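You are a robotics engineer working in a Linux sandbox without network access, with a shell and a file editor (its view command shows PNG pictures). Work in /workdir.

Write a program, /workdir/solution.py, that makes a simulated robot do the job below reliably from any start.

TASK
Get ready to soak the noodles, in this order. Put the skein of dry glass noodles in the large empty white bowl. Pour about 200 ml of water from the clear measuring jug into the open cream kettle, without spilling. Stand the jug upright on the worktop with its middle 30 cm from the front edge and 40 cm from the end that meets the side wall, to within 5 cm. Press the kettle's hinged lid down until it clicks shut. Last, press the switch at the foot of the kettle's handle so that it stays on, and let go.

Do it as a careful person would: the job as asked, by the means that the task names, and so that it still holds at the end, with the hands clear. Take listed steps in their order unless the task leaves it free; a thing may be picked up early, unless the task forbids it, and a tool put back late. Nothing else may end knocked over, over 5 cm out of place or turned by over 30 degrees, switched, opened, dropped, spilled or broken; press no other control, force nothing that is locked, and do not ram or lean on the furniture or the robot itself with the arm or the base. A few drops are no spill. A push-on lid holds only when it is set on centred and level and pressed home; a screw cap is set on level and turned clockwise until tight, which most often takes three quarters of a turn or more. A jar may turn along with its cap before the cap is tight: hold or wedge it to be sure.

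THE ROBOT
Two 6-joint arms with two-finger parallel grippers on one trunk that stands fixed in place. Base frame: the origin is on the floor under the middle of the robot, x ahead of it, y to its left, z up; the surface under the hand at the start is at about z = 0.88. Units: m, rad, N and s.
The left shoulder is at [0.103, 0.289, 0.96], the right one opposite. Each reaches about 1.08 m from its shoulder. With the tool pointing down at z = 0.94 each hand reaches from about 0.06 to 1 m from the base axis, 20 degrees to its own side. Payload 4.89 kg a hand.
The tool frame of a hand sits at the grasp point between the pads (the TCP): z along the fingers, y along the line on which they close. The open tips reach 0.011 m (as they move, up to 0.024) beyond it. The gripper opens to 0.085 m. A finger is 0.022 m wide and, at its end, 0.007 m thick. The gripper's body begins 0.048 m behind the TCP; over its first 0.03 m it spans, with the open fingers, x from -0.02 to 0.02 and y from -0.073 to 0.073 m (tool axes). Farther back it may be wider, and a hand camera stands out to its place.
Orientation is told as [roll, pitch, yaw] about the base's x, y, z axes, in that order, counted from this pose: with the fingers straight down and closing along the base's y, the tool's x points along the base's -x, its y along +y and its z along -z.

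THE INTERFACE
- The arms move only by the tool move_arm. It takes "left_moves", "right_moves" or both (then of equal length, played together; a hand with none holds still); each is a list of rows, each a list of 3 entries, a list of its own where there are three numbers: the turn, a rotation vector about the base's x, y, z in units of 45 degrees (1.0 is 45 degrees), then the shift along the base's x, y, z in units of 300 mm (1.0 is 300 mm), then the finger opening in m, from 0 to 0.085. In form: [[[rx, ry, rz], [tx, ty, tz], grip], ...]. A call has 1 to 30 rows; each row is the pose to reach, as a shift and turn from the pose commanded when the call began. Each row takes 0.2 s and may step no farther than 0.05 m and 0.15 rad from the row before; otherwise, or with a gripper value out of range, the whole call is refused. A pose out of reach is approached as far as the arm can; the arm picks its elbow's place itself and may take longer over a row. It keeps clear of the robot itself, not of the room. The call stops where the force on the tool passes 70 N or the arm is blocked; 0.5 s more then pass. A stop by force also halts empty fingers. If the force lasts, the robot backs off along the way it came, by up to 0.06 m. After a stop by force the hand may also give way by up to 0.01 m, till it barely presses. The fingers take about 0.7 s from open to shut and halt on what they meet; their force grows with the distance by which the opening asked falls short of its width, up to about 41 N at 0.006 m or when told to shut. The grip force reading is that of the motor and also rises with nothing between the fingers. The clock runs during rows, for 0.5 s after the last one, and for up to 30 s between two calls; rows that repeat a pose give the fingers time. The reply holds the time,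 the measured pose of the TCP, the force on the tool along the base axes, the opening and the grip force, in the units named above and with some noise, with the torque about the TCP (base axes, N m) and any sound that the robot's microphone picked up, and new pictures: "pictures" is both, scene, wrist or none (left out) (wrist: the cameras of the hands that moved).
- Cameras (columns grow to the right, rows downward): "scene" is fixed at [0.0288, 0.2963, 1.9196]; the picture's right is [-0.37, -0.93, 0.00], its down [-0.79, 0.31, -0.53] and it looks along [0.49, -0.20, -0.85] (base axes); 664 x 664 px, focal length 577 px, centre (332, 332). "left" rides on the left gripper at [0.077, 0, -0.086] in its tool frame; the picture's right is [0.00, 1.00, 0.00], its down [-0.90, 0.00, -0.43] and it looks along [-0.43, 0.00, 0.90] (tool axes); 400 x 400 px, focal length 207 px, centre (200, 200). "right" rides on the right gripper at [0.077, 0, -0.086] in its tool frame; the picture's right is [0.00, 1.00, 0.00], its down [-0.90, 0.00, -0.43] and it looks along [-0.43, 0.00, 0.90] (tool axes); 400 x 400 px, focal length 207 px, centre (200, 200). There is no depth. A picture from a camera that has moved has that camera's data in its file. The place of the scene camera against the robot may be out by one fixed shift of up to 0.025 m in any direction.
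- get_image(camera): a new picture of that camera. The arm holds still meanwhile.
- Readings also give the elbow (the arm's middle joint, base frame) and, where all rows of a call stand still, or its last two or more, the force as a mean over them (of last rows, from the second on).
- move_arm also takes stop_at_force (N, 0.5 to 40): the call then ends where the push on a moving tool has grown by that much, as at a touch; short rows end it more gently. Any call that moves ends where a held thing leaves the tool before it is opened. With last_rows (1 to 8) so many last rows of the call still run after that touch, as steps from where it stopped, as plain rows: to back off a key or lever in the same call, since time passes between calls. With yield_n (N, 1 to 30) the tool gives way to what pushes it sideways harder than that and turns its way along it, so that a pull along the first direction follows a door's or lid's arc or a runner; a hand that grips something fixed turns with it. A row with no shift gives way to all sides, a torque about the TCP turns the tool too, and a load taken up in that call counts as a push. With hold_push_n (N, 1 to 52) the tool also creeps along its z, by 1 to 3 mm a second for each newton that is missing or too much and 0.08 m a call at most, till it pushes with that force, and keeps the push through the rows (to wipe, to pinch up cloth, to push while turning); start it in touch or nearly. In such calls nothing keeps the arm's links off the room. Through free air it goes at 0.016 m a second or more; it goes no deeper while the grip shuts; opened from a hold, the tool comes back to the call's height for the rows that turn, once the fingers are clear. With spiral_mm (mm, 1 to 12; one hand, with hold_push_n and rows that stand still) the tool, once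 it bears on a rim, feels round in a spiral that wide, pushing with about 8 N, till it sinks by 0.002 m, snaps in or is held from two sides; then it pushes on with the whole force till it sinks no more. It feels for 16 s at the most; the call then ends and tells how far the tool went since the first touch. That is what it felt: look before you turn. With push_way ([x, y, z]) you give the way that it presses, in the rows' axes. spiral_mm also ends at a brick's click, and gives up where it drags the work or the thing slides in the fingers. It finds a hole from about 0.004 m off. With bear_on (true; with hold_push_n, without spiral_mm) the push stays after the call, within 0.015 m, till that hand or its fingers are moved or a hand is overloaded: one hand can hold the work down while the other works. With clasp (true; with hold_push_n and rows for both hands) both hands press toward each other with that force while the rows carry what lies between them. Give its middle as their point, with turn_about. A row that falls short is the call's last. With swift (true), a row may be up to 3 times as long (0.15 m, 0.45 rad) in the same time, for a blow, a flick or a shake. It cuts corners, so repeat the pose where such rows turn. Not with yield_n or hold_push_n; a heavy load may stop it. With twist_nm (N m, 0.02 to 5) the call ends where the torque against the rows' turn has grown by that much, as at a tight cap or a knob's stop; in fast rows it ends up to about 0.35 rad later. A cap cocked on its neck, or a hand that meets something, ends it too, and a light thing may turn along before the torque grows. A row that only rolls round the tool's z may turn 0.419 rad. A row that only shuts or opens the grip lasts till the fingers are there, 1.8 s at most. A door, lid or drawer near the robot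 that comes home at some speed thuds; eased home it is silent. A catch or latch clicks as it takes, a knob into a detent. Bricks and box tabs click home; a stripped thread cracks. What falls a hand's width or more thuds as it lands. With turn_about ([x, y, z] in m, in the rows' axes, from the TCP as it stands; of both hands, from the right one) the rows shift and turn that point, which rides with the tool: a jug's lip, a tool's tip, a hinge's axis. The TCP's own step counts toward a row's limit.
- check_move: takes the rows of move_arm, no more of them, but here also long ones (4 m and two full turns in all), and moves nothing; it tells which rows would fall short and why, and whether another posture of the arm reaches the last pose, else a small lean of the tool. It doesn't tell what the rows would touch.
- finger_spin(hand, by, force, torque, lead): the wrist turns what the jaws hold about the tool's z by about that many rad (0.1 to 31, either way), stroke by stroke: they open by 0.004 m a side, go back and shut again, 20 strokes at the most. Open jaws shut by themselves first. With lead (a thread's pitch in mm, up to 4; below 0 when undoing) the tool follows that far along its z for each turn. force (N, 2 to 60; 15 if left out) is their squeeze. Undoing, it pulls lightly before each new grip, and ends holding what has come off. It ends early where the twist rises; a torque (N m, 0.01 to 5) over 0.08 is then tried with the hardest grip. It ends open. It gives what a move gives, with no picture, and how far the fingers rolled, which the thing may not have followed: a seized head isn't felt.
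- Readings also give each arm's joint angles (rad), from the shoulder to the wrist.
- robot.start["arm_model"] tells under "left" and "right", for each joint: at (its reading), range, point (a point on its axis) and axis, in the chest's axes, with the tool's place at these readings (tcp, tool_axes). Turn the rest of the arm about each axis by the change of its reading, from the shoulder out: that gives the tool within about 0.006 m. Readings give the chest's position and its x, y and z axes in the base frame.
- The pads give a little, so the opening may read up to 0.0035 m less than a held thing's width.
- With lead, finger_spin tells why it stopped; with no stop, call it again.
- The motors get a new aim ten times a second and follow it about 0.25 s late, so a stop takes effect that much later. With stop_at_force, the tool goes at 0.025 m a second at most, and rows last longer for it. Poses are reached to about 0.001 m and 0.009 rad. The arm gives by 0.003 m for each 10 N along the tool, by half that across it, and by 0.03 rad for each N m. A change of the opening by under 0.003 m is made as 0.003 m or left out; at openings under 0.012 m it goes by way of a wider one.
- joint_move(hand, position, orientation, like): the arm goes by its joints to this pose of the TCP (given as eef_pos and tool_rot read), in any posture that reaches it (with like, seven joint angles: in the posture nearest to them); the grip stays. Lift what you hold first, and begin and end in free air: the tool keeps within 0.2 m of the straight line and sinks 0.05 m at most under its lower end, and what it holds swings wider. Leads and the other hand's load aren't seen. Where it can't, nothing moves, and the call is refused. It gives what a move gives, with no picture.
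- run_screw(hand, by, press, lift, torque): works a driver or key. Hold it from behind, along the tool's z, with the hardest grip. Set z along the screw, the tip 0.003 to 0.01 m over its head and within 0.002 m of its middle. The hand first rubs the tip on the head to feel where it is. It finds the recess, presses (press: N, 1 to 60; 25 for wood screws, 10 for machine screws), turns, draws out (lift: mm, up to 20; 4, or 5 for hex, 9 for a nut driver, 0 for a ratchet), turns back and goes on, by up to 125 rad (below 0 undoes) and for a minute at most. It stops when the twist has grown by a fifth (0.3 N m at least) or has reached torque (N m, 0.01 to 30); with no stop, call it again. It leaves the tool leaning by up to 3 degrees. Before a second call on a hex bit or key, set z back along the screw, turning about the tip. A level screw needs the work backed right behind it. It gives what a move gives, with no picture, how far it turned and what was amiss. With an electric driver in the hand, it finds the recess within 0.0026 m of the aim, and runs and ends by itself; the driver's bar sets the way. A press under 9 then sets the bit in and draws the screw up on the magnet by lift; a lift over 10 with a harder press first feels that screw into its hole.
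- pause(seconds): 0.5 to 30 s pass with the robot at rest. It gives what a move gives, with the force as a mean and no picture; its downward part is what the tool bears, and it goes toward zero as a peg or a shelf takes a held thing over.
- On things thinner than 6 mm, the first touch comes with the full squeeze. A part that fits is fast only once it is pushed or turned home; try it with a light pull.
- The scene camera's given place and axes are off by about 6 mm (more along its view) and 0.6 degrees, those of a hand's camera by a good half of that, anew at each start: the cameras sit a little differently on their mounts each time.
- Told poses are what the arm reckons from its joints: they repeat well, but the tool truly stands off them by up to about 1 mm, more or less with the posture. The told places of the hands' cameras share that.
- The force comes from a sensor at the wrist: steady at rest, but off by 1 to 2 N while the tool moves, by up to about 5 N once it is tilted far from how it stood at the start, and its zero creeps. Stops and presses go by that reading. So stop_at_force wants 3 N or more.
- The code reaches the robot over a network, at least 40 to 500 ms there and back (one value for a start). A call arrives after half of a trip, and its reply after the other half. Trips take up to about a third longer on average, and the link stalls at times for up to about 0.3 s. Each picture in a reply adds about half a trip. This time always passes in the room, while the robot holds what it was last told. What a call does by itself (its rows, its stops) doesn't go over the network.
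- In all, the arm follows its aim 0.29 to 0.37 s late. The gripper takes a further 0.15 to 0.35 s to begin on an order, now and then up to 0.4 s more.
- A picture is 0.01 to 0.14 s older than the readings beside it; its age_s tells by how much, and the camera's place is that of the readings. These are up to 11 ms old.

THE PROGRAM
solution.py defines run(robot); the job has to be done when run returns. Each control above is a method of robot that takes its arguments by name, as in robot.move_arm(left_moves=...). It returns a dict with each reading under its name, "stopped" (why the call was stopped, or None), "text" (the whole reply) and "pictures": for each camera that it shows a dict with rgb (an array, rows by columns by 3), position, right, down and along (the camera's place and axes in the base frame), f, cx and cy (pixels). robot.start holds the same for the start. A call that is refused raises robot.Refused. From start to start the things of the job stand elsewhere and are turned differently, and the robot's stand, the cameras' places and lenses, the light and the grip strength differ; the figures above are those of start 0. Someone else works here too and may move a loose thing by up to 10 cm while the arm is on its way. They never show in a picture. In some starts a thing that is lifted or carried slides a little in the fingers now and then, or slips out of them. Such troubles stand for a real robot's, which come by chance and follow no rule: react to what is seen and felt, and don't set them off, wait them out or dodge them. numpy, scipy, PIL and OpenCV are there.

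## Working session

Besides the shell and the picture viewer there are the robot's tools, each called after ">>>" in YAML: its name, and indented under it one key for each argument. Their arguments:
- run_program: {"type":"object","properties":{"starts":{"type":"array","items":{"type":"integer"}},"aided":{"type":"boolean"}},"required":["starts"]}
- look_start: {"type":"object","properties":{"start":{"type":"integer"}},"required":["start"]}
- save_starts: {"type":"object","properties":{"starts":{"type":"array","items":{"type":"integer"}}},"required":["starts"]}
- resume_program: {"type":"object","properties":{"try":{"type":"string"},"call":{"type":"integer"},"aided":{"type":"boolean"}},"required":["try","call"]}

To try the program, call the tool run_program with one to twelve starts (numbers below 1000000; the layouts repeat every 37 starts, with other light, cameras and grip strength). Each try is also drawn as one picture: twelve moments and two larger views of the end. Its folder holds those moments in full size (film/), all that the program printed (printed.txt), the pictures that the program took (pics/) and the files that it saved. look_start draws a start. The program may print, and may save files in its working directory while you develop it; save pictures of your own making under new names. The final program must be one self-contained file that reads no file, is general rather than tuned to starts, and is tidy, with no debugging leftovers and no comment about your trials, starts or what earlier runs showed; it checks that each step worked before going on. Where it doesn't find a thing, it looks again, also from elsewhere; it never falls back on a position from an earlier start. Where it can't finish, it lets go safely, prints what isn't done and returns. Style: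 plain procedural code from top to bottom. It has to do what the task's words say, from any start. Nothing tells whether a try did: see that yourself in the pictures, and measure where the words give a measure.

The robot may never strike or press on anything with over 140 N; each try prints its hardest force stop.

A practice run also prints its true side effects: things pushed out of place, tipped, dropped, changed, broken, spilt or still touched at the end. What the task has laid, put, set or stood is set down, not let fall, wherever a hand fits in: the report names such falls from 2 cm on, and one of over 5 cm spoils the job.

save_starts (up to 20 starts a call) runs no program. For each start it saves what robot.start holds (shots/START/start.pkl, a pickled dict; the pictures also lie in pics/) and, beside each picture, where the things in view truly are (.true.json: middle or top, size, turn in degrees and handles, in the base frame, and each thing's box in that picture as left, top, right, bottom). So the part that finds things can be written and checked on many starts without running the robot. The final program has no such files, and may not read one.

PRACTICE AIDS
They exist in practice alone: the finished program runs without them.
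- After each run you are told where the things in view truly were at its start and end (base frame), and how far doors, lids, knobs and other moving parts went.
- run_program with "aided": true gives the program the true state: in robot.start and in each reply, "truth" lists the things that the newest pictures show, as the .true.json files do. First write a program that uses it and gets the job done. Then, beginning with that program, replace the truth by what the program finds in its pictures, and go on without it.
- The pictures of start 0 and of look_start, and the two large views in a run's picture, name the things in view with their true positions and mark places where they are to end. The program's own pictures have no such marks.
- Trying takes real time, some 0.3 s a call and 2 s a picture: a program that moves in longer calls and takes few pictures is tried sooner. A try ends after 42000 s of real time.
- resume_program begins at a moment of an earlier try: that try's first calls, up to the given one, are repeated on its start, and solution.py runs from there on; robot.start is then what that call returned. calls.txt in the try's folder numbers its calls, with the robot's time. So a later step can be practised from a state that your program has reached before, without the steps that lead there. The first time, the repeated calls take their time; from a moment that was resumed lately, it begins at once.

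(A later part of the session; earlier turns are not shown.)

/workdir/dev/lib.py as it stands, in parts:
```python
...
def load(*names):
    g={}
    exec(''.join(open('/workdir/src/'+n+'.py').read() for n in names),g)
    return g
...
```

```bash
cd /workdir; sed -n 420,800p solution.py
```

```text
        middle = inner.shape[1] // 2
        odd = np.max([(cool[:, -3] - cool[:, 2]) / 0.12, (bright[:, -3] - bright[:, 4]) / 0.9,
                      np.abs(cool[:, middle] - middling(view, view["cool"], outer)) / 0.10,
                      (np.percentile(view["bright"][:220], 60) - bright[:, middle]) / 1.2], axis=0)
        return np.clip(2.5 - 2 * odd, 0, 1)

    def roughly(view, spots, _):
        inner = middling(view, view["rough"], set_out(disc, spots), 0.25)
        outer = middling(view, view["rough"], set_out(beyond, spots), 0.6)
        sight = sample(view["seen"], pixels(view, set_out(disc, spots))).mean(axis=1)
        return sight * (np.minimum(inner, 2.0) - outer) * pale(view, spots, disc, beyond), sight

    def judge(view, spots, blur):
        (outside, sight), (inside, _) = (agreement(view, set_out(strokes, spots), blur) for strokes in outlines)
        rough = [np.minimum(sample(view["rough"], pixels(view, set_out(p, spots))), 1.5).mean(axis=1)
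                 for p in (body, ground)]
        shade = [middling(view, view["bright"], set_out(p, spots)) for p in (body, slit)]
        merit = np.sqrt(np.maximum(outside, 0) * np.maximum(inside, 0))
        merit += sight * (0.5 * (rough[0] - rough[1]) + np.clip(2 * (shade[0] - shade[1]), -0.3, 0.3))
        return merit * pale(view, spots, body, ground), sight

    score, spots = pooled(views, judge), worktop_spots(room, near, 0.006)
    if room.get("jug"):
        spots = spots[np.linalg.norm(spots[:, :2] - room["jug"]["place"], axis=1) > 0.07]
    fits = []
    for spot in peaks(spots, pooled(views, roughly)(spots, None), 14 if near is None else 7):
        close = spot + lattice(np.arange(-4, 5) * 0.004, np.arange(-4, 5) * 0.004, np.arange(0, 180, 12))
        fits.append(home_in(score, close[np.argmax(score(close, 1.2))], (0.002, 0.002, 4)))
    return best_of(fits, 1.2 if near is None else 1.0)


def water_rings(spots, levels, count=48):
    """The edge of the water in a jug at each spot, for a level of its own."""
    radii = WATER_RADIUS + JUG_TAPER * levels
    strokes = ring(1.0, 0.0, count) * radii[:, None, None, None]
    return strokes + np.column_stack([spots[:, :2], TOP + levels])[:, None, None]


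def find_jug(views, room, near=None):
    """A disc of blue-green water under a clear rim; yaw is the way that the handle points."""
    level = room["level"]
    disc, beyond = ring(0.032, level, 12)[:, 0], ring(0.085, level, 16)[:, 0]
    rim = ring(JUG_RIM, JUG_HEIGHT, 40, -140, 140)
    spout = mirrored((-0.046, 0.038, JUG_HEIGHT), (-0.070, 0.006, 0.142), count=6)
    no_spout = ring(JUG_RIM, JUG_HEIGHT, 12, 160, 200)
    handle = np.concatenate([mirrored((0.064, 0.011, 0.134), (0.088, 0.011, 0.133), count=6),
                             mirrored((0.096, 0.011, 0.125), (0.094, 0.011, 0.03), count=8),
                             line((0.100, -0.009, 0.12), (0.100, 0.009, 0.12), 4)])

    def tint(view, spots):
        inner, outer = (middling(view, view["cool"], set_out(p, spots)) for p in (disc, beyond))
        dull = middling(view, view["bright"], set_out(disc, spots)) - np.median(view["bright"][:220])
        return np.clip((inner - outer) / 0.08, 0, 1) * (dull > -0.8)

    def body(view, spots, blur):
        water, sight = agreement(view, water_rings(spots, spots[:, 3]), blur)
        glass = np.concatenate([set_out(ring(JUG_RIM, JUG_HEIGHT, 30), spots),
                                flanks(view, spots, (JUG_FOOT + 0.001, 0.01), (JUG_RIM - 0.001, 0.13))], axis=1)
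        return (water + agreement(view, glass, blur)[0]) / 2 * tint(view, spots), sight

    def ends(view, spots, blur):
        (fit, sight), (pointed, _), (plain, _) = (
            agreement(view, set_out(strokes, spots), blur) for strokes in (handle, spout, no_spout))
        return fit + 0.5 * (pointed - np.maximum(plain, 0)), sight

    def whole(view, spots, blur):
        water, sight = agreement(view, water_rings(spots, spots[:, 3]), blur)
        glass = agreement(view, set_out(rim, spots), blur)[0]
        return (water + glass + 0.5 * ends(view, spots, blur)[0]) / 2.5, sight

    spots = worktop_spots(room, near, 0.005)
    spots = np.column_stack([spots, np.full(len(spots), level)])
    score = pooled(views, body)
    fits = [home_in(score, spot, (0.002, 0.002, 0, 0.005)) for spot in peaks(spots, score(spots, 2.5), 3)]
    if not best_of(fits, 0.6):
        return None
    turns = max(fits, key=lambda fit: fit[1])[0] + lattice([0], [0], np.arange(0, 360, 2), [0])
    merits = pooled(views, ends)(turns, 1.2)
    spot = home_in(pooled(views, whole), turns[np.argmax(merits)], (0.0007, 0.0007, 1.0, 0.001))[0]
    return {"place": spot[:2], "yaw": float(wrap(spot[2]))}


def find_level(view, jug):
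    """The jug's place and water level in a low side view; the edge of its floor is the reference."""
    floor = ring(WATER_RADIUS, JUG_FLOOR, 24, -55, 55)

    def glass(spots, blur):
        sides = flanks(view, spots, (JUG_FOOT + 0.001, 0.005), (JUG_FOOT + 0.006, 0.08))
        return (agreement(view, set_out(floor, facing(view, spots)), blur)[0] + agreement(view, sides, blur)[0]) / 2

    def water(spots, blur):
        # The tint ends at the surface's far edge.
        far = facing(view, spots, 180.0)
        below, above = (middling(view, view["cool"], set_out(ring(WATER_RADIUS, rise, 9, -40, 40)[:, 0], far)
                                 + np.outer(spots[:, 3], UP)[:, None]) for rise in (-0.003, 0.005))
        return agreement(view, water_rings(spots, spots[:, 3]), blur)[0] + np.clip(5 * (below - above), -0.3, 0.3)

    def score(spots, blur):
        return (glass(spots, blur) + water(spots, blur)) / 2

    span = np.arange(-5, 6) * 0.0015
    spots = np.append(jug["place"], [0, 0]) + lattice(span, span, [0], np.arange(0.004, 0.075, 0.001))
    spot, merit = home_in(score, spots[np.argmax(score(spots, 1.2))], (0.0005, 0.0005, 0, 0.0005))
    return dict(jug, place=spot[:2], level=spot[3]) if merit > 1.0 else None


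def millilitres(level):
    radii = WATER_RADIUS + JUG_TAPER * np.array([JUG_FLOOR, level])
    return 1e6 * np.pi * (radii[1] ** 3 - radii[0] ** 3) / (3 * JUG_TAPER)


def level_of(water):
    levels = np.linspace(JUG_FLOOR, JUG_HEIGHT, 30)
    return float(np.interp(water, [millilitres(level) for level in levels], levels))


def bowl_holds_skein(view, bowl):
    """Whether the middle of the bowl shows the skein's strands rather than smooth china."""
    middle = np.concatenate([ring(radius, 0.05, 24)[:, 0] for radius in np.arange(0.006, 0.05, 0.004)])
    rough = sample(view["rough"], pixels(view, set_out(middle, [np.append(bowl["place"], 0)])))
    return np.mean(rough) > 1.45


def kettle_wall(bearing, height):
    return (0.0835 - 0.101 * height) * along(bearing) + UP * height


def find_kettle(views, room, near=None):
    """A pale tapered body on a black base; yaw is the way that the handle points."""
    feet = np.concatenate([ring(0.091, 0.002, 20, -70, 70), ring(0.0808, 0.0317, 20, -70, 70)])
    black, cream = ring(0.087, 0.016, 10, -60, 60)[:, 0], ring(0.078, 0.048, 10, -60, 60)[:, 0]
    window = [kettle_wall(*corner) for corner in ((-111, 0.050), (-111, 0.160), (-92, 0.160), (-92, 0.050))]
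    paddle = mirrored((0.103, 0.012, 0.037), (0.1266, 0.012, 0.037), (0.1266, 0.0, 0.037), count=3)
    parts = np.concatenate([line(a, b) for a, b in zip(window, np.roll(window, 1, axis=0))] + [
        paddle @ turn(UP, -SWITCH_BEARING), line((0.117, 0, 0.08), (0.111, 0, 0.17)),
        line((0.140, 0, 0.08), (0.136, 0, 0.17)), mirrored((-0.045, 0.031, 0.209), (-0.074, 0.004, 0.211))])
    trim = [line(*ends)[:, 0] for ends in (
        (kettle_wall(-96, 0.07), kettle_wall(-96, 0.15)), ((0.128, 0, 0.08), (0.125, 0, 0.15)),
        [radius * along(SWITCH_BEARING) + UP * 0.037 for radius in (0.105, 0.122)])]

    def body(view, spots, blur):
        turned = facing(view, spots)
        outline = np.concatenate([set_out(feet, turned), flanks(view, spots, (0.0795, 0.04), (0.0643, 0.19)),
                                  set_out(ring(0.0545, 0.209, 20), turned)], axis=1)
        fit, sight = agreement(view, outline, blur)
        dark, pale = (middling(view, view["bright"], set_out(p, turned)) for p in (black, cream))
        return fit * np.clip((pale - dark) / 0.7, 0, 1), sight

    def whole(view, spots, blur):
        fit, sight = body(view, spots, blur)
        pale = middling(view, view["bright"], set_out(cream, facing(view, spots)))
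        dark = np.clip([pale - middling(view, view["bright"], set_out(p, spots)) for p in trim], 0, 1).mean(axis=0)
        return (fit + dark * agreement(view, set_out(parts, spots), blur)[0]) / 2, sight

    corner = room["corner"]["place"]
    spots = lattice(corner[0] + np.arange(0.1, 0.85, 0.007), corner[1] - np.arange(0.08, 1.0, 0.007), [0.0])
    if near is not None:
        spots = spots[np.linalg.norm(spots[:, :2] - near, axis=1) < 0.15]
    fits = []
    for spot in peaks(spots, pooled(views, body)(spots, 2.5), 2):
        turns = home_in(pooled(views, body), spot, (0.003, 0.003, 0))[0] + lattice([0], [0], np.arange(0, 360, 2))
        score = pooled(views, whole)
        fits.append(home_in(score, turns[np.argmax(score(turns, 1.2))], (0.001, 0.001, 1.0)))
    return best_of(fits, 0.7)


def lamp_is_lit(view, paddle):
    """Whether a spot on the black switch outshines the worktop."""
    points = paddle + lattice(*[np.arange(-0.008, 0.0081, 0.001)] * 2, [-0.01])
    return sample(view["bright"], pixels(view, points[None])).max() > np.median(view["bright"][:220])


FINDERS = {"bowl": find_bowl, "jug": find_jug, "skein": find_skein, "kettle": find_kettle}


# ---------------------------------------------------------------- planning

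def gap_to_cone(points, place, foot, rim, height, hollow=False):
    """Distance from points to an upright tapered vessel."""
    out = np.hypot(points[:, 0] - place[0], points[:, 1] - place[1])
    level = points[:, 2] - TOP
    share = ((out - foot) * (rim - foot) + level * height) / ((rim - foot) ** 2 + height ** 2)
    share = np.clip(share, 0.0, 1.0)
    gap = np.hypot(out - foot - share * (rim - foot), level - share * height)
    inside = out < foot + share * (rim - foot)
    return gap if hollow else np.where(inside, np.where(level > height, level - height, -gap), gap)


def wall_gap(room, points):
    return (at(room["corner"]["place"]) - points) @ along(room["corner"]["yaw"] + 90.0)


def room_to_spare(bot, hand, room, point, axes, at_work=None):
    """The least margin at a pose to the arm's limits, the wall, and the jug and bowl unless at work there."""
    spare, forearm_end, wrist = posture(bot, hand, point, axes)
    balls, radii = point + HAND_BALLS[:, :3] @ axes.T, HAND_BALLS[:, 3]
    gaps = [wall_gap(room, balls),
            gap_to_cone(balls, room["bowl"]["place"], BOWL_FOOT, BOWL_RADIUS, BOWL_HEIGHT, at_work == "bowl")]
    if at_work != "jug":
        jug = room["jug"]
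        gaps += [gap_to_cone(balls, at(jug["place"]) + out * along(jug["yaw"]), foot, rim, JUG_HEIGHT)
                 for out, foot, rim in ((0.0, JUG_FOOT, JUG_RIM), (0.085, 0.018, 0.018), (-0.045, 0.005, 0.028))]
    return min((np.min(gaps, axis=0) - radii)[2 if at_work == "bowl" else 0:].min(), spare / 2,
               wall_gap(room, forearm_end) - 0.07, (WRIST_TURN - abs(wrist)) / 500,
               apart(point - HAND_LENGTH * axes[:, 2], arm_base(bot, hand)) - WRIST_NEAREST)


def leaning(bot, hand, place, lean):
    """The turn that draws the wrist back toward its shoulder, so that the tool reaches farther."""
    return turn(along(bearing_of(at(place) - arm_base(bot, hand)) - 90.0), lean)


def overhead(bot, hand, place, pitch=90.0):
    """A pose from which the hand's camera looks down on a place."""
    for lean in (0, 10, 20, 30):
        tip = leaning(bot, hand, place, lean)
        point, axes = at(place, 0.07) + tip @ [0.03, 0.0, 0.23], tip @ aim(0, pitch)
        if posture(bot, hand, point, axes)[0] > 0.02:
            break
    return point, axes


def plan_pick(bot, hand, room):
    """Pose for taking the skein across its width, and the way back from it; leans only to make room."""
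    point = at(room["skein"]["place"], 0.024)
    plans = []
    for flip, lean, tilt in lattice((0, 180), (0, -12, 12, -24, 24), (0, -8, 8, -16, 16)):
        axes = aim(room["skein"]["yaw"] + flip, 90 + lean) @ turn([1, 0, 0], tilt)
        spare = min(room_to_spare(bot, hand, room, point - back * axes[:, 2], axes) for back in (0, 0.05, 0.1, 0.19))
        wrist = posture(bot, hand, point, axes)[2]
        plans.append((min(spare, 0.025) - 0.0003 * abs(lean) - 0.0007 * abs(tilt) - 0.00002 * abs(wrist), axes))
    axes = max(plans, key=lambda plan: plan[0])[1]
    return point, axes, -axes[:, 2]


def plan_drop(bot, hand, room):
    """Pose for laying the held skein in the bowl, and the way back from it."""
    point = at(room["bowl"]["place"], 0.045)
    plans = []
    for lean, spin in lattice((0, 12, 24), np.arange(-180, 180, 15)):
        axes = leaning(bot, hand, point, lean) @ turn(UP, spin) @ bot["taken with"]
        spare = min(room_to_spare(bot, hand, room, point + UP * lift, axes, "bowl") for lift in (0.005, 0.16))
        wrist = posture(bot, hand, point, axes)[2]
        plans.append((min(spare, 0.012) - 0.0003 * lean - 0.00002 * abs(wrist), axes))
    return point, max(plans, key=lambda plan: plan[0])[1], UP


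def goal_place(room):
    """Where the jug's axis is to stand; the handle draws the jug's middle a little its way."""
    corner = room["corner"]
    middle = at(corner["place"]) + GOAL_FROM_FRONT * along(corner["yaw"]) - GOAL_FROM_WALL * along(corner["yaw"] + 90)
    return (middle - 0.007 * along(HANDLE_WAY))[:2]


def slide_path(jug, spot, spin, flip):
    """Places, yaws and tool poses of a jug that is slid by the top of its handle, first aside and then round."""
    count = int(max(abs(spin) / 2.2, apart(spot, jug["place"]) / 0.004, 6))
    path = []
    for share in np.arange(count + 1) / count:
        aside, around = (1 - np.cos(np.pi * np.clip([share / 0.7, (share - 0.2) / 0.8], 0, 1))) / 2
        place, yaw = jug["place"] + aside * (spot - jug["place"]), jug["yaw"] + around * spin
        path.append((place, yaw, at(place, 0.115) + 0.092 * along(yaw), aim(yaw + flip)))
    return path


def plan_slide(bot, room, spot):
    """The roomiest way to slide the jug to a spot with its handle to the left: spin and the hand's flip."""
    jug, bowl = room["jug"], room["bowl"]["place"]
    short = wrap(HANDLE_WAY - jug["yaw"])
    plans = []
    for spin, flip in lattice((short, short - np.copysign(360, short)), (0, 180)):
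        spare = min(min(room_to_spare(bot, "left", room, point, axes, "jug"), apart(point, bowl) - 0.11)
                    for _, _, point, axes in slide_path(jug, spot, spin, flip))
        plans.append((min(spare, 0.02) - 0.00004 * (abs(spin) + flip / 3), spin, flip))
    return max(plans)[1:]


def holding(origin, axes):
    """Tool pose that holds the jug at this pose, by its handle and from the side."""
    grip_axes = aim(-90, 30)
    return origin + axes @ ([JUG_BAR, 0, 0.085] - 0.011 * grip_axes[:, 2]), axes @ grip_axes


def side_view(jug):
    """Tool pose with the camera low in front of the jug."""
    axes = aim(jug["yaw"] - 90, 40)
    camera = at(jug["place"], 0.10) - 0.215 * along(jug["yaw"] - 90) + 0.02 * along(jug["yaw"])
    return camera - axes @ CAMERA_IN_TOOL, axes


def side_room(bot, room, jug):
    """The margin for coming at the jug from the side, which needs it near its goal and turned the right way."""
    point, axes = holding(at(jug["place"]), turn(UP, jug["yaw"]))
    poses = side_view(jug), (point, axes), (point - 0.07 * axes[:, 2] + 0.012 * along(jug["yaw"]), axes)
    spare = min(room_to_spare(bot, "left", room, *one, "jug") for one in poses)
    fold = abs(wrap(heading_of(axes) - arm_bearing(bot, "left", *poses[-1])))
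    ahead, left = jug["place"] - goal_place(room)
    return min(spare, (WRIST_FOLD - fold) / 300, (20 - abs(wrap(jug["yaw"] - HANDLE_WAY))) / 500,
               jug["place"][0] - 0.50, 0.04 - ahead, 0.09 - abs(left + 0.03),
               apart(jug["place"], room["bowl"]["place"]) - 0.15)


def staging_spot(bot, room):
    """A free spot beside the jug's goal, where the hand can take it from the side."""
    goal = goal_place(room)

    def merit(spot):
        spare = side_room(bot, room, {"place": spot, "yaw": HANDLE_WAY})
        return (min(spare, 0.035) - 0.2 * max(0, 0.075 - apart(spot, goal)) - 0.02 * apart(spot, room["jug"]["place"])
                - 0.3 * max(0, 0.24 - apart(spot, room["bowl"]["place"])))

    return max(goal + lattice(np.arange(-0.12, 0.011, 0.01), np.arange(-0.10, 0.031, 0.01)), key=merit)


def pouring(place, heading, tilt):
    """Tool pose with the tilted jug's lip just over the mouth of a kettle at this place."""
    axes = turn(UP, heading + 180) @ turn([0, 1, 0], -tilt)
    height = np.interp(tilt, [0, 30, 40, 50, 60, 70, 80], [0.16, 0.095, 0.075, 0.058, 0.044, 0.033, 0.027])
    lip = at(place, KETTLE_RIM + height) - 0.015 * along(heading)
    return holding(lip - axes @ JUG_LIP, axes)


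# ---------------------------------------------------------------- looking

def look(bot, hand):
    reply = bot["robot"].get_image(camera=hand)
    return study(reply["pictures"][hand], bot["mount"][hand], opening(bot, hand))


def search(bot, hand, room, name, near=None):
    """Look for a thing from one lookout after another, beginning where it was last seen."""
    corner = room["corner"]["place"]
    lookouts = list(corner + lattice((0.15, 0.30), (-0.22, -0.45, -0.70, -0.95)))
    if near is not None:
        lookouts = [near] + sorted(lookouts, key=lambda place: apart(place, near))
    rise(bot, hand, 0.30)
    # The second round looks only just under the camera, where a fainter likeness will do.
    for place, within in [(place, None) for place in lookouts] + [(place, place) for place in lookouts]:
        point, axes = overhead(bot, hand, place, 55 if name == "kettle" else 90)
        if posture(bot, hand, point, axes)[0] > 0 and wall_gap(room, point) > 0.15:
            move(bot, hand, point, axes)
            found = FINDERS[name]([look(bot, hand)], room, within)
            if found:
                room[name] = found
                return
    raise NotDone("the %s can't be found" % name)


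def close_in(bot, hand, room, name, plan, gaps):
    """Near the pose of plan() by stages, finding the thing anew at each; gives that pose, corrected."""
    for _ in range(5):
        point, axes, back = plan()
        go(bot, hand, point + gaps[0] * back, axes, step=0.025)
        for gap in gaps:
            if gap != gaps[0]:
                move(bot, hand, point + gap * back, axes, stop_at_force=6)
            old, found = room[name], FINDERS[name]([look(bot, hand)], room, room[name]["place"])
            if not found:
                break
            room[name] = found
            spin = wrap(2 * (found["yaw"] - old["yaw"])) / 2 if name == "skein" else wrap(found["yaw"] - old["yaw"])
            if apart(found["place"], old["place"]) > 0.02 or abs(spin) > 15:
                break
            point, axes = at(found["place"]) + turn(UP, spin) @ (point - at(old["place"])), turn(UP, spin) @ axes
        else:
            return point, axes
        shift(bot, hand, (gaps[0] - gap) * back)
        if not found:
            search(bot, hand, room, name, old["place"])
    raise NotDone("the %s isn't seen at one place twice" % name)


def view_jug(bot, room):
    """Find the jug from above, where the way of its handle shows best."""
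    rise(bot, "left", 0.30)
    bot["grip"]["left"] = 0.085
    close_in(bot, "left", room, "jug", lambda: overhead(bot, "left", room["jug"]["place"]) + (UP,), [0.0])


def view_kettle(bot, room):
    """Find the kettle from the front, with the arm a little off the wall."""
```

```bash
cd /workdir; sed -n 800,1133p solution.py
```

```text
    """Find the kettle from the front, with the arm a little off the wall."""
    heading = room["corner"]["yaw"] + 20
    axes = aim(heading, 60)
    back = -0.29 * along(heading) - axes @ CAMERA_IN_TOOL
    rise(bot, "left", 0.28)
    bot["grip"]["left"] = 0.085
    close_in(bot, "left", room, "kettle", lambda: (at(room["kettle"]["place"], 0.30) + back, axes, UP), [0.0])


def survey(bot, room):
    """Find the worktop's corner and the things, in the first pictures or else from elsewhere."""
    pictures = bot["robot"].start["pictures"]
    for hand in ("left", "right"):
        bot["mount"][hand] = find_mount(pictures[hand])
    views = [study(pictures[hand], mount) for hand, mount in bot["mount"].items()]
    park(bot, "right")
    room["corner"] = find_corner(views)
    for place in ((0.35, 0.30), (0.30, 0.20), (0.45, 0.35)):
        if not room["corner"]:
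            go(bot, "left", at(place, 0.45), aim(0))
            room["corner"] = find_corner([look(bot, "left")])
    if not room["corner"]:
        raise NotDone("the worktop's corner can't be found")
    for name, finder in FINDERS.items():
        room[name] = finder(views, room)
        if not room[name]:
            search(bot, "left", room, name)
    view_jug(bot, room)


# ---------------------------------------------------------------- the skein

def take_skein(bot, hand, room):
    """Lift the skein. Tells whether it is in the hand."""
    bot["grip"][hand] = 0.085
    point, axes = close_in(bot, hand, room, "skein", lambda: plan_pick(bot, hand, room), [0.19, 0.095])
    bot["grip"][hand] = 0.076
    move(bot, hand, point - 0.05 * axes[:, 2], axes, stop_at_force=6)
    move(bot, hand, point, axes, stop_at_force=6)
    if pose(bot, hand)[0][2] < point[2] + 0.005 and set_grip(bot, hand, SKEIN_GRIP) > LEAST_OPENING["skein"]:
        bot["held"], bot["taken with"] = "skein", axes
    else:
        set_grip(bot, hand, 0.076)
    go(bot, hand, point - 0.19 * axes[:, 2], axes, step=0.02)
    return bot["held"] is not None


def lay_skein(bot, hand, room):
    """Lower the skein until it bears on the bowl, and let go."""
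    for _ in range(4):
        point, axes = close_in(bot, hand, room, "bowl", lambda: plan_drop(bot, hand, room), [0.16, 0.083])
        arrived = move(bot, hand, point, axes, stop_at_force=4)
        if not arrived and pose(bot, hand)[0][2] > point[2] + 0.016:
            move(bot, hand, point, axes, stop_at_force=4)
        if bot["reply"]["stopped"] and pose(bot, hand)[0][2] < point[2] + 0.04:
            bot["held"] = None
            set_grip(bot, hand, 0.068)
            return
        rise(bot, hand, 0.20)
    raise NotDone("the skein doesn't come to rest in the bowl")


def skein_is_in_bowl(bot, hand, room):
    rise(bot, hand, 0.20)
    view = look(bot, hand)
    room["bowl"] = find_bowl([view], room, room["bowl"]["place"]) or room["bowl"]
    return bowl_holds_skein(view, room["bowl"])


def noodles_into_bowl(bot, room):
    for _ in range(5):
        hand = min(("left", "right"), key=lambda one: max(
            apart(arm_base(bot, one), room[name]["place"]) for name in ("skein", "bowl")))
        park(bot, "right" if hand == "left" else "left")
        bot["hand"] = hand
        try:
            if not take_skein(bot, hand, room):
                continue
            lay_skein(bot, hand, room)
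            last_held = room["bowl"]["place"]
        except Slipped:
            last_held = pose(bot, hand)[0][:2]
            rise(bot, hand, 0.30)
            go(bot, hand, *overhead(bot, hand, room["bowl"]["place"]))
        if skein_is_in_bowl(bot, hand, room):
            park(bot, "right")
            bot["hand"] = "left"
            return
        bot["grip"][hand] = 0.085
        search(bot, hand, room, "skein", last_held)
    raise NotDone("the skein can't be got into the bowl")


# ---------------------------------------------------------------- the jug

def slide_jug(bot, room, spot):
    """Take the top of the handle, and slide the jug to a spot with the handle to the left."""
    def plan():
        chosen[:] = plan_slide(bot, room, spot)
        return slide_path(room["jug"], spot, *chosen)[0][2:] + (UP,)

    chosen = []
    bot["grip"]["left"] = 0.06
    point, axes = close_in(bot, "left", room, "jug", plan, [0.11])
    go(bot, "left", point + UP * 0.06, axes)
    move(bot, "left", point, axes, stop_at_force=5)
    if pose(bot, "left")[0][2] < point[2] + 0.004 and abs(set_grip(bot, "left", 0.0) - 0.022) < 0.004:
        spin = chosen[0] + wrap(HANDLE_WAY - room["jug"]["yaw"] - chosen[0])
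        path = slide_path(room["jug"], spot, spin, chosen[1])
        poses = [(point + UP * 0.003, axes) for _, _, point, axes in path]
        if follow(bot, "left", poses + [path[-1][2:]]):
            room["jug"] = {"place": spot, "yaw": HANDLE_WAY}
    set_grip(bot, "left", 0.06)
    rise(bot, "left", 0.22)


def measure_water(bot, room):
    """Get the jug to stand side-on to the hand, and read from its level how much it holds."""
    for _ in range(6):
        view_jug(bot, room)
        if side_room(bot, room, room["jug"]) < 0.005:
            slide_jug(bot, room, staging_spot(bot, room))
            continue
        point, axes = side_view(room["jug"])
        go(bot, "left", at(point, 0.24), axes)
        go(bot, "left", point + UP * 0.07, axes)
        move(bot, "left", point, axes, stop_at_force=6)
        found = find_level(look(bot, "left"), room["jug"])
        if found:
            room["jug"], room["level"] = found, found["level"]
            return millilitres(found["level"])
    raise NotDone("the water level can't be read")


def back_off_jug(bot, height):
    """Open, and draw the fingers out of the handle at the height at which they went in."""
    bot["held"] = None
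    set_grip(bot, "left", 0.022)
    bot["grip"]["left"] = 0.03
    point, axes = pose(bot, "left")
    out = along(heading_of(axes) + 90)
    point = np.append(point[:2], min(point[2], height)) + 0.004 * out
    move(bot, "left", point, axes, stop_at_force=6)
    move(bot, "left", point - 0.065 * axes[:, 2] + 0.004 * out, axes, step=0.012)


def take_jug(bot, room):
    """Lift the jug by its handle. Tells whether it is in the hand."""
    jug = room["jug"]
    point, axes = holding(at(jug["place"]), turn(UP, jug["yaw"]))
    out = along(jug["yaw"])
    bot["grip"]["left"] = 0.032
    go(bot, "left", point - 0.07 * axes[:, 2] + 0.012 * out + 0.01 * UP, axes)
    go(bot, "left", point - 0.05 * axes[:, 2] + 0.004 * out, axes)
    found = find_level(look(bot, "left"), jug)
    if not found or apart(found["place"], jug["place"]) > 0.007:
        shift(bot, "left", -0.02 * axes[:, 2])
        return False
    if move(bot, "left", point + 0.004 * out, axes, stop_at_force=6):
        bot["grip"]["left"] = 0.022
        move(bot, "left", point, axes)
        if LEAST_OPENING["jug"] < set_grip(bot, "left", 0.0) < 0.015:
            bot["held"] = "jug"
            go(bot, "left", at(point, 0.30), axes, step=0.012, gentle=True)
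            return True
    back_off_jug(bot, point[2])
    return False


def pour(bot, room, first, last):
    """Tilt the held jug over the kettle, from short of where the water starts to run up to the last tilt."""
    for _ in range(3):
        go(bot, "left", at(room["kettle"]["place"] + [-0.29, -0.10], 0.30), holding(UP, turn(UP, 90))[1],
           step=0.015, swing=2.5, gentle=True)
        found = find_kettle([look(bot, "left")], room, room["kettle"]["place"])
        if not found or apart(found["place"], room["kettle"]["place"]) < 0.015:
            break
        room["kettle"] = found
    place, heading, ready = room["kettle"]["place"], room["kettle"]["yaw"] - 3, first - 12
    # The jug is tilted short of the kettle, where the arm has room by the wall.
    shares = (1 - np.cos(np.pi * np.arange(31) / 30)) / 2
    tipping = [pouring(place + [-0.22 + 0.02 * s, -0.14 + 0.10 * s], heading, s * ready) for s in shares]
    go(bot, "left", *tipping[0], step=0.015, swing=2.5, gentle=True)
    reached = (follow(bot, "left", tipping[1:])
               and move(bot, "left", *pouring(place, heading, ready), step=0.012, gentle=True))
    if reached:
        tilts = np.linspace(ready, last, int((last - ready) / 0.45) + 2)
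        if follow(bot, "left", [pouring(place, heading, tilt) for tilt in tilts[1:]]):
            bot["reply"] = bot["robot"].pause(seconds=4)
        move(bot, "left", *pouring(place, heading, (ready + last) / 2), swing=1.2)
        move(bot, "left", *pouring(place, heading, ready), swing=1.2)
    go(bot, "left", *tipping[-1], step=0.015, gentle=True)
    follow(bot, "left", tipping[::-1])
    if not reached:
        raise NotDone("the jug can't be brought over the kettle")


def stand_jug(bot, room):
    """Lower the held jug at its goal until the worktop bears it, and let go."""
    goal = goal_place(room)
    # The jug hangs a little in the fingers; the hand leans against that.
    point, axes = holding(at(goal), turn(UP, HANDLE_WAY) @ turn([0, 1, 0], 2))
    go(bot, "left", at(point, 0.30), axes, step=0.02, swing=3, gentle=True)
    go(bot, "left", point + UP * 0.05, axes, step=0.02, gentle=True)
    move(bot, "left", point - UP * 0.015, axes, step=0.003, stop_at_force=8)
    room["jug"] = {"place": goal, "yaw": HANDLE_WAY}
    back_off_jug(bot, point[2])


def water_into_kettle(bot, room):
    view_kettle(bot, room)
    full = water = measure_water(bot, room)
    keep, extra = max(full - POUR_ML, 0.0), 0.0
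    for _ in range(6):
        try:
            if take_jug(bot, room):
                first, last = np.interp([water, keep], KEEPS_ML, KEEPS_TILT)
                pour(bot, room, first, last + extra)
                room["level"] = level_of(keep)
                stand_jug(bot, room)
                water = measure_water(bot, room)
                extra = min(extra + 0.7 * (last - np.interp(water, KEEPS_ML, KEEPS_TILT)), 5.0)
            else:
                water = measure_water(bot, room)
        except Slipped:
            back_off_jug(bot, np.inf)
            water = measure_water(bot, room)
        if full - water > 0.9 * POUR_ML:
            print("%.0f of the jug's %.0f ml went into the kettle." % (full - water, full))
            return
    raise NotDone("only %.0f ml went into the kettle" % (full - water))


def jug_to_its_place(bot, room):
    for _ in range(4):
        if apart(room["jug"]["place"], goal_place(room)) < 0.02:
            return
        view_jug(bot, room)
        slide_jug(bot, room, goal_place(room))
        view_jug(bot, room)
    raise NotDone("the jug doesn't stay at its place")


# ---------------------------------------------------------------- the kettle

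def press(bot, depth, forces):
    """Push straight down, harder by steps, until there is a click. Tells whether there was one."""
    top = pose(bot, "left")[0]
    for force in forces:
        if move(bot, "left", top - UP * depth, step=0.002, stop_at_force=force) or "click" in bot["heard"]:
            break
    move(bot, "left", top)
    return "click" in bot["heard"]


def fingertip_on_lid(kettle, axes, angle, out, above):
    """Tool pose with the shut fingers' tip so far out from the hinge and above the lid, open by this angle."""
    tip = turn(UP, kettle["yaw"]) @ (LID_HINGE + turn([0, 1, 0], angle) @ [-out, 0, above])
    return at(kettle["place"]) + tip - 0.018 * axes[:, 2], axes


def shut_lid(bot, room):
    """Tip the lid over from behind, and press its knob down."""
    bot["heard"] = ""
    for _ in range(3):
        view_kettle(bot, room)
        kettle = room["kettle"]
        low, steep = aim(kettle["yaw"] + 90, 24), aim(kettle["yaw"] + 90, 40)
        behind = fingertip_on_lid(kettle, low, LID_OPEN, 0.105, 0.05)[0]
        bot["grip"]["left"] = 0.0
        go(bot, "left", behind - 0.14 * along(kettle["yaw"] + 90), low)
        go(bot, "left", behind, low)
        angles = np.arange(LID_OPEN + 12, 35, -3)
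        follow(bot, "left", [fingertip_on_lid(kettle, low, angle, 0.105, 0.02) for angle in angles], stop_at_force=8)
        go(bot, "left", *fingertip_on_lid(kettle, steep, 0, 0.0745, 0.06))
        clicked = press(bot, 0.05, (15, 25, 40))
        shift(bot, "left", -0.12 * along(kettle["yaw"] + 90))
        if clicked:
            return
    raise NotDone("the lid doesn't click shut")


def switch_on(bot, room):
    for _ in range(3):
        view_kettle(bot, room)
        kettle = room["kettle"]
        paddle = at(kettle["place"], SWITCH_HEIGHT) + SWITCH_RADIUS * along(kettle["yaw"] + SWITCH_BEARING)
        axes = aim(kettle["yaw"] + 100, 55)
        above = paddle + UP * 0.025 - FINGERTIP * axes[:, 2]
        bot["grip"]["left"], bot["heard"] = 0.0, ""
        go(bot, "left", above - 0.07 * axes[:, 2], axes)
        go(bot, "left", above, axes, step=0.015)
        press(bot, 0.045, (10, 18, 30))
        go(bot, "left", above - 0.07 * axes[:, 2], axes)
        lit = lamp_is_lit(look(bot, "left"), paddle)
        if lit:
            return
    raise NotDone("the switch doesn't stay on")


# ---------------------------------------------------------------- the job

def let_go(bot, room):
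    """Set down whatever is in the hand, and take the hand away."""
    hand = bot["hand"]
    if bot["held"] == "jug":
        stand_jug(bot, room)
    elif bot["held"] == "skein":
        rise(bot, hand, 0.20)
        go(bot, hand, at(room["skein"]["place"], 0.20), bot["taken with"])
        move(bot, hand, at(room["skein"]["place"], 0.024), stop_at_force=4)
        bot["held"] = None
        set_grip(bot, hand, 0.076)
    park(bot, hand)


def run(robot):
    bot = {"robot": robot, "reply": robot.start, "mount": {}, "grip": {"left": 0.085, "right": 0.085},
           "hand": "left", "held": None, "heard": ""}
    # Until it is read, the jug is taken to hold somewhat more than is to be poured.
    room = {"level": level_of(1.3 * POUR_ML)}
    steps = [(survey, "finding the things"), (noodles_into_bowl, "skein into the bowl"),
             (water_into_kettle, "water into the kettle"), (jug_to_its_place, "jug to its place"),
             (shut_lid, "lid shut"), (switch_on, "kettle switched on")]
    for number, (step, _) in enumerate(steps):
        try:
            step(bot, room)
        except (NotDone, robot.Refused) as trouble:
            print("Stopped: %s. Not done: %s." % (trouble, ", ".join(words for _, words in steps[number:])))
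            break
    try:
        let_go(bot, room)
    except (NotDone, Slipped, robot.Refused) as trouble:
        print("The hand couldn't be taken clear:", trouble)
```

```bash
cd /workdir; python - <<'E'
import json,numpy as np,cv2
from PIL import Image
d='runs/018_start1026/pics/'
ims=[]
for n in ['096','100','104','114','121']:
    j=json.load(open(d+n+'_left.json'))
    im=np.array(Image.open(d+n+'_left.png').convert('RGB'))
    im=cv2.resize(im,None,fx=1.5,fy=1.5)
    ax=np.column_stack([j['right'],j['down'],j['along']])
    def px(p):
        l=(np.array(p)-j['position'])@ax
        return (1.5*(j['f']*l[:2]/l[2]+[j['cx'],j['cy']])).astype(int), l[2]
    for a in np.linspace(0,2*np.pi,40):
        p,z=px([0.60+0.05*np.cos(a),0.20+0.05*np.sin(a),0.88])
        if z>0.01: cv2.circle(im,tuple(int(v) for v in p),1,(255,0,0),-1)
    cv2.putText(im,n,(5,20),0,0.7,(255,255,0),2)
    ims.append(im)
ims.append(np.zeros_like(ims[0]))
Image.fromarray(np.vstack([np.hstack(ims[:3]),np.hstack(ims[3:])])).save('/tmp/c1026.png')
E
```

```text
(no output)
```

View /tmp/c1026.png

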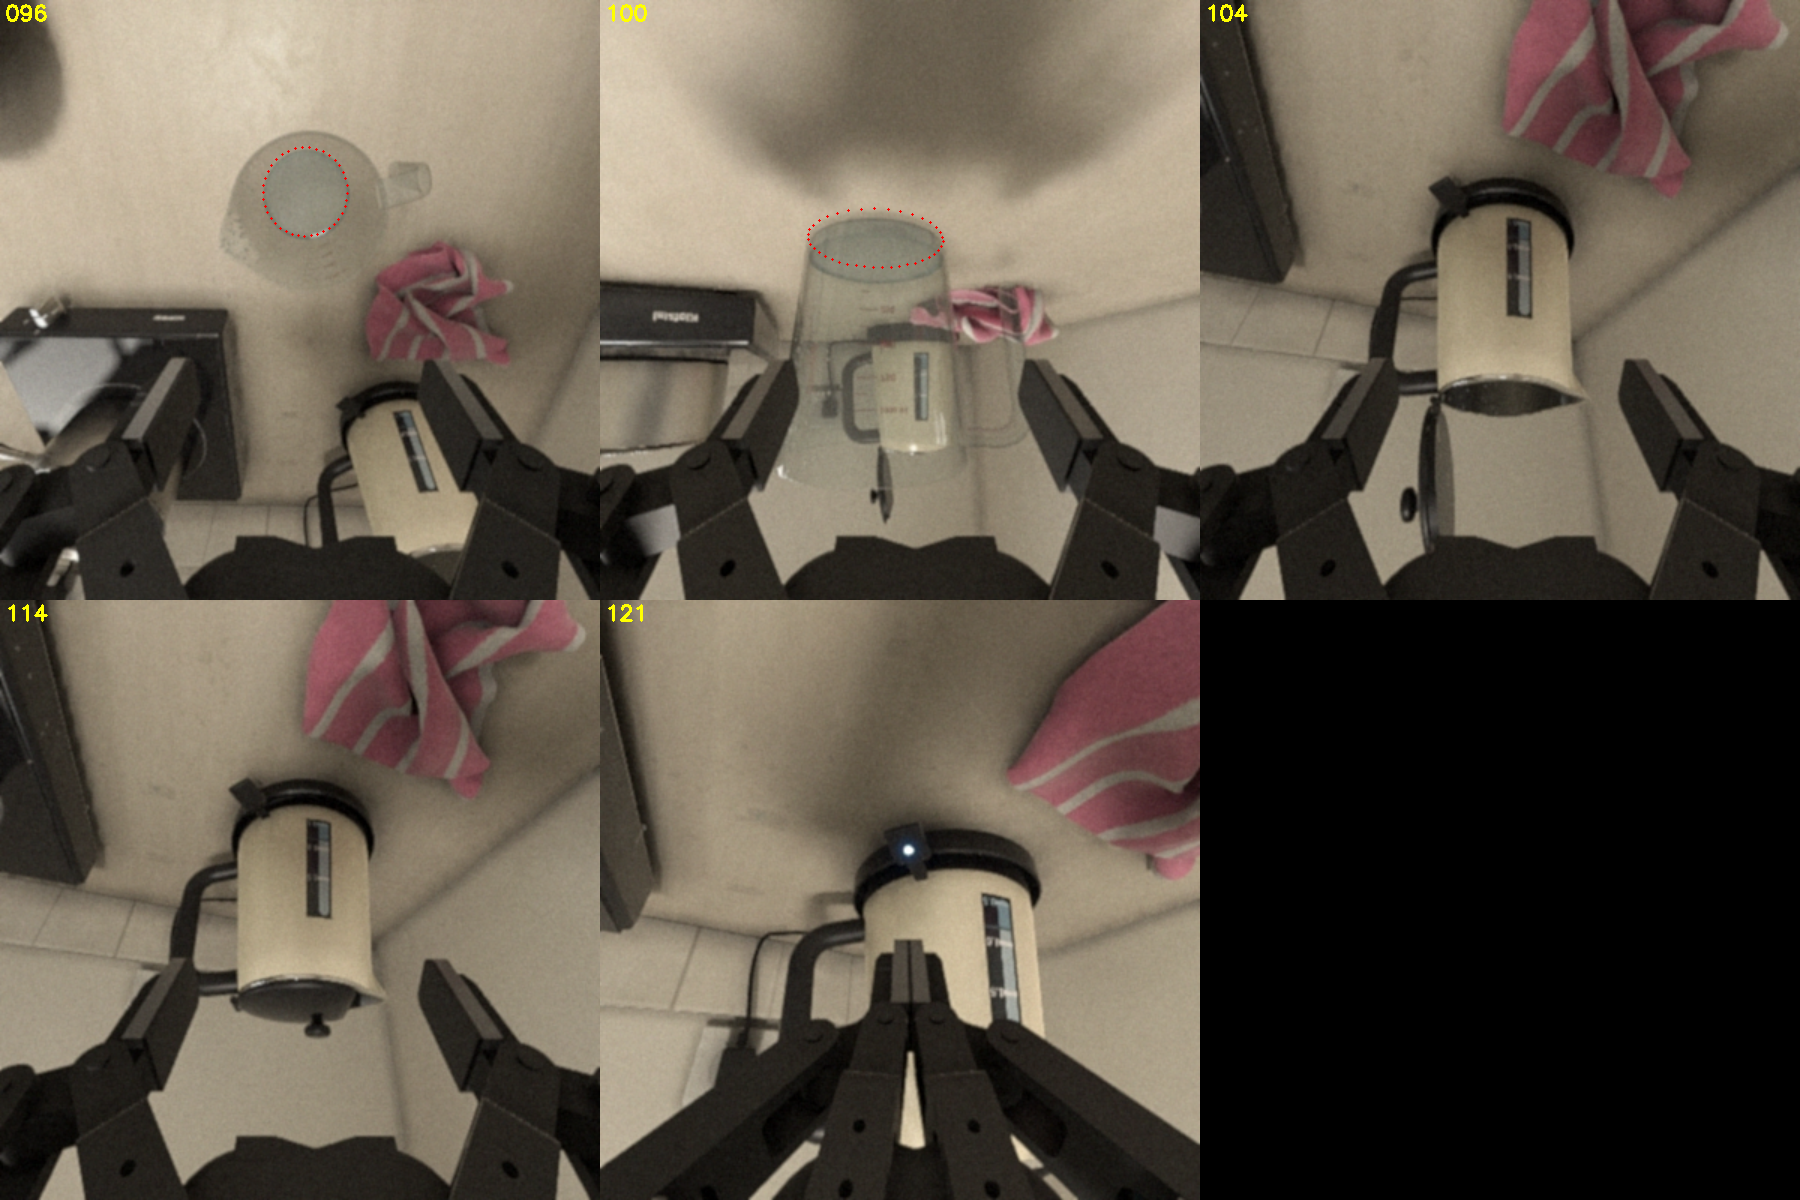

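>>> run_program:
  starts: [13,20]

```text
start 13: the simulator could not run this start; take another

start 20: the simulator could not run this start; take another
```

```bash
cd /workdir; ls runs | sed 's/.*start//' | sort -n | uniq | tr '\n' ' '; echo; ls shots | sort -n | tr '\n' ' '
```

```text
0 1 3 4 6 9 14 16 26 29 35 36 79 81 83 86 95 100 102 108 112 113 115 119 121 122 126 128 129 130 133 134 135 136 138 1005 1010 1013 1022 1023 1024 1026 1029 1030 1031 1032 1035 
0 1 2 3 4 5 6 7 8 9 10 11 12 14 15 16 17 18 19 21 22 23 24 25 26 27 28 29 30 31 32 33 34 35 36 37 38 39 40 41 42 43 44 45 46 47 48 49 51 52 53 54 55 58 
```

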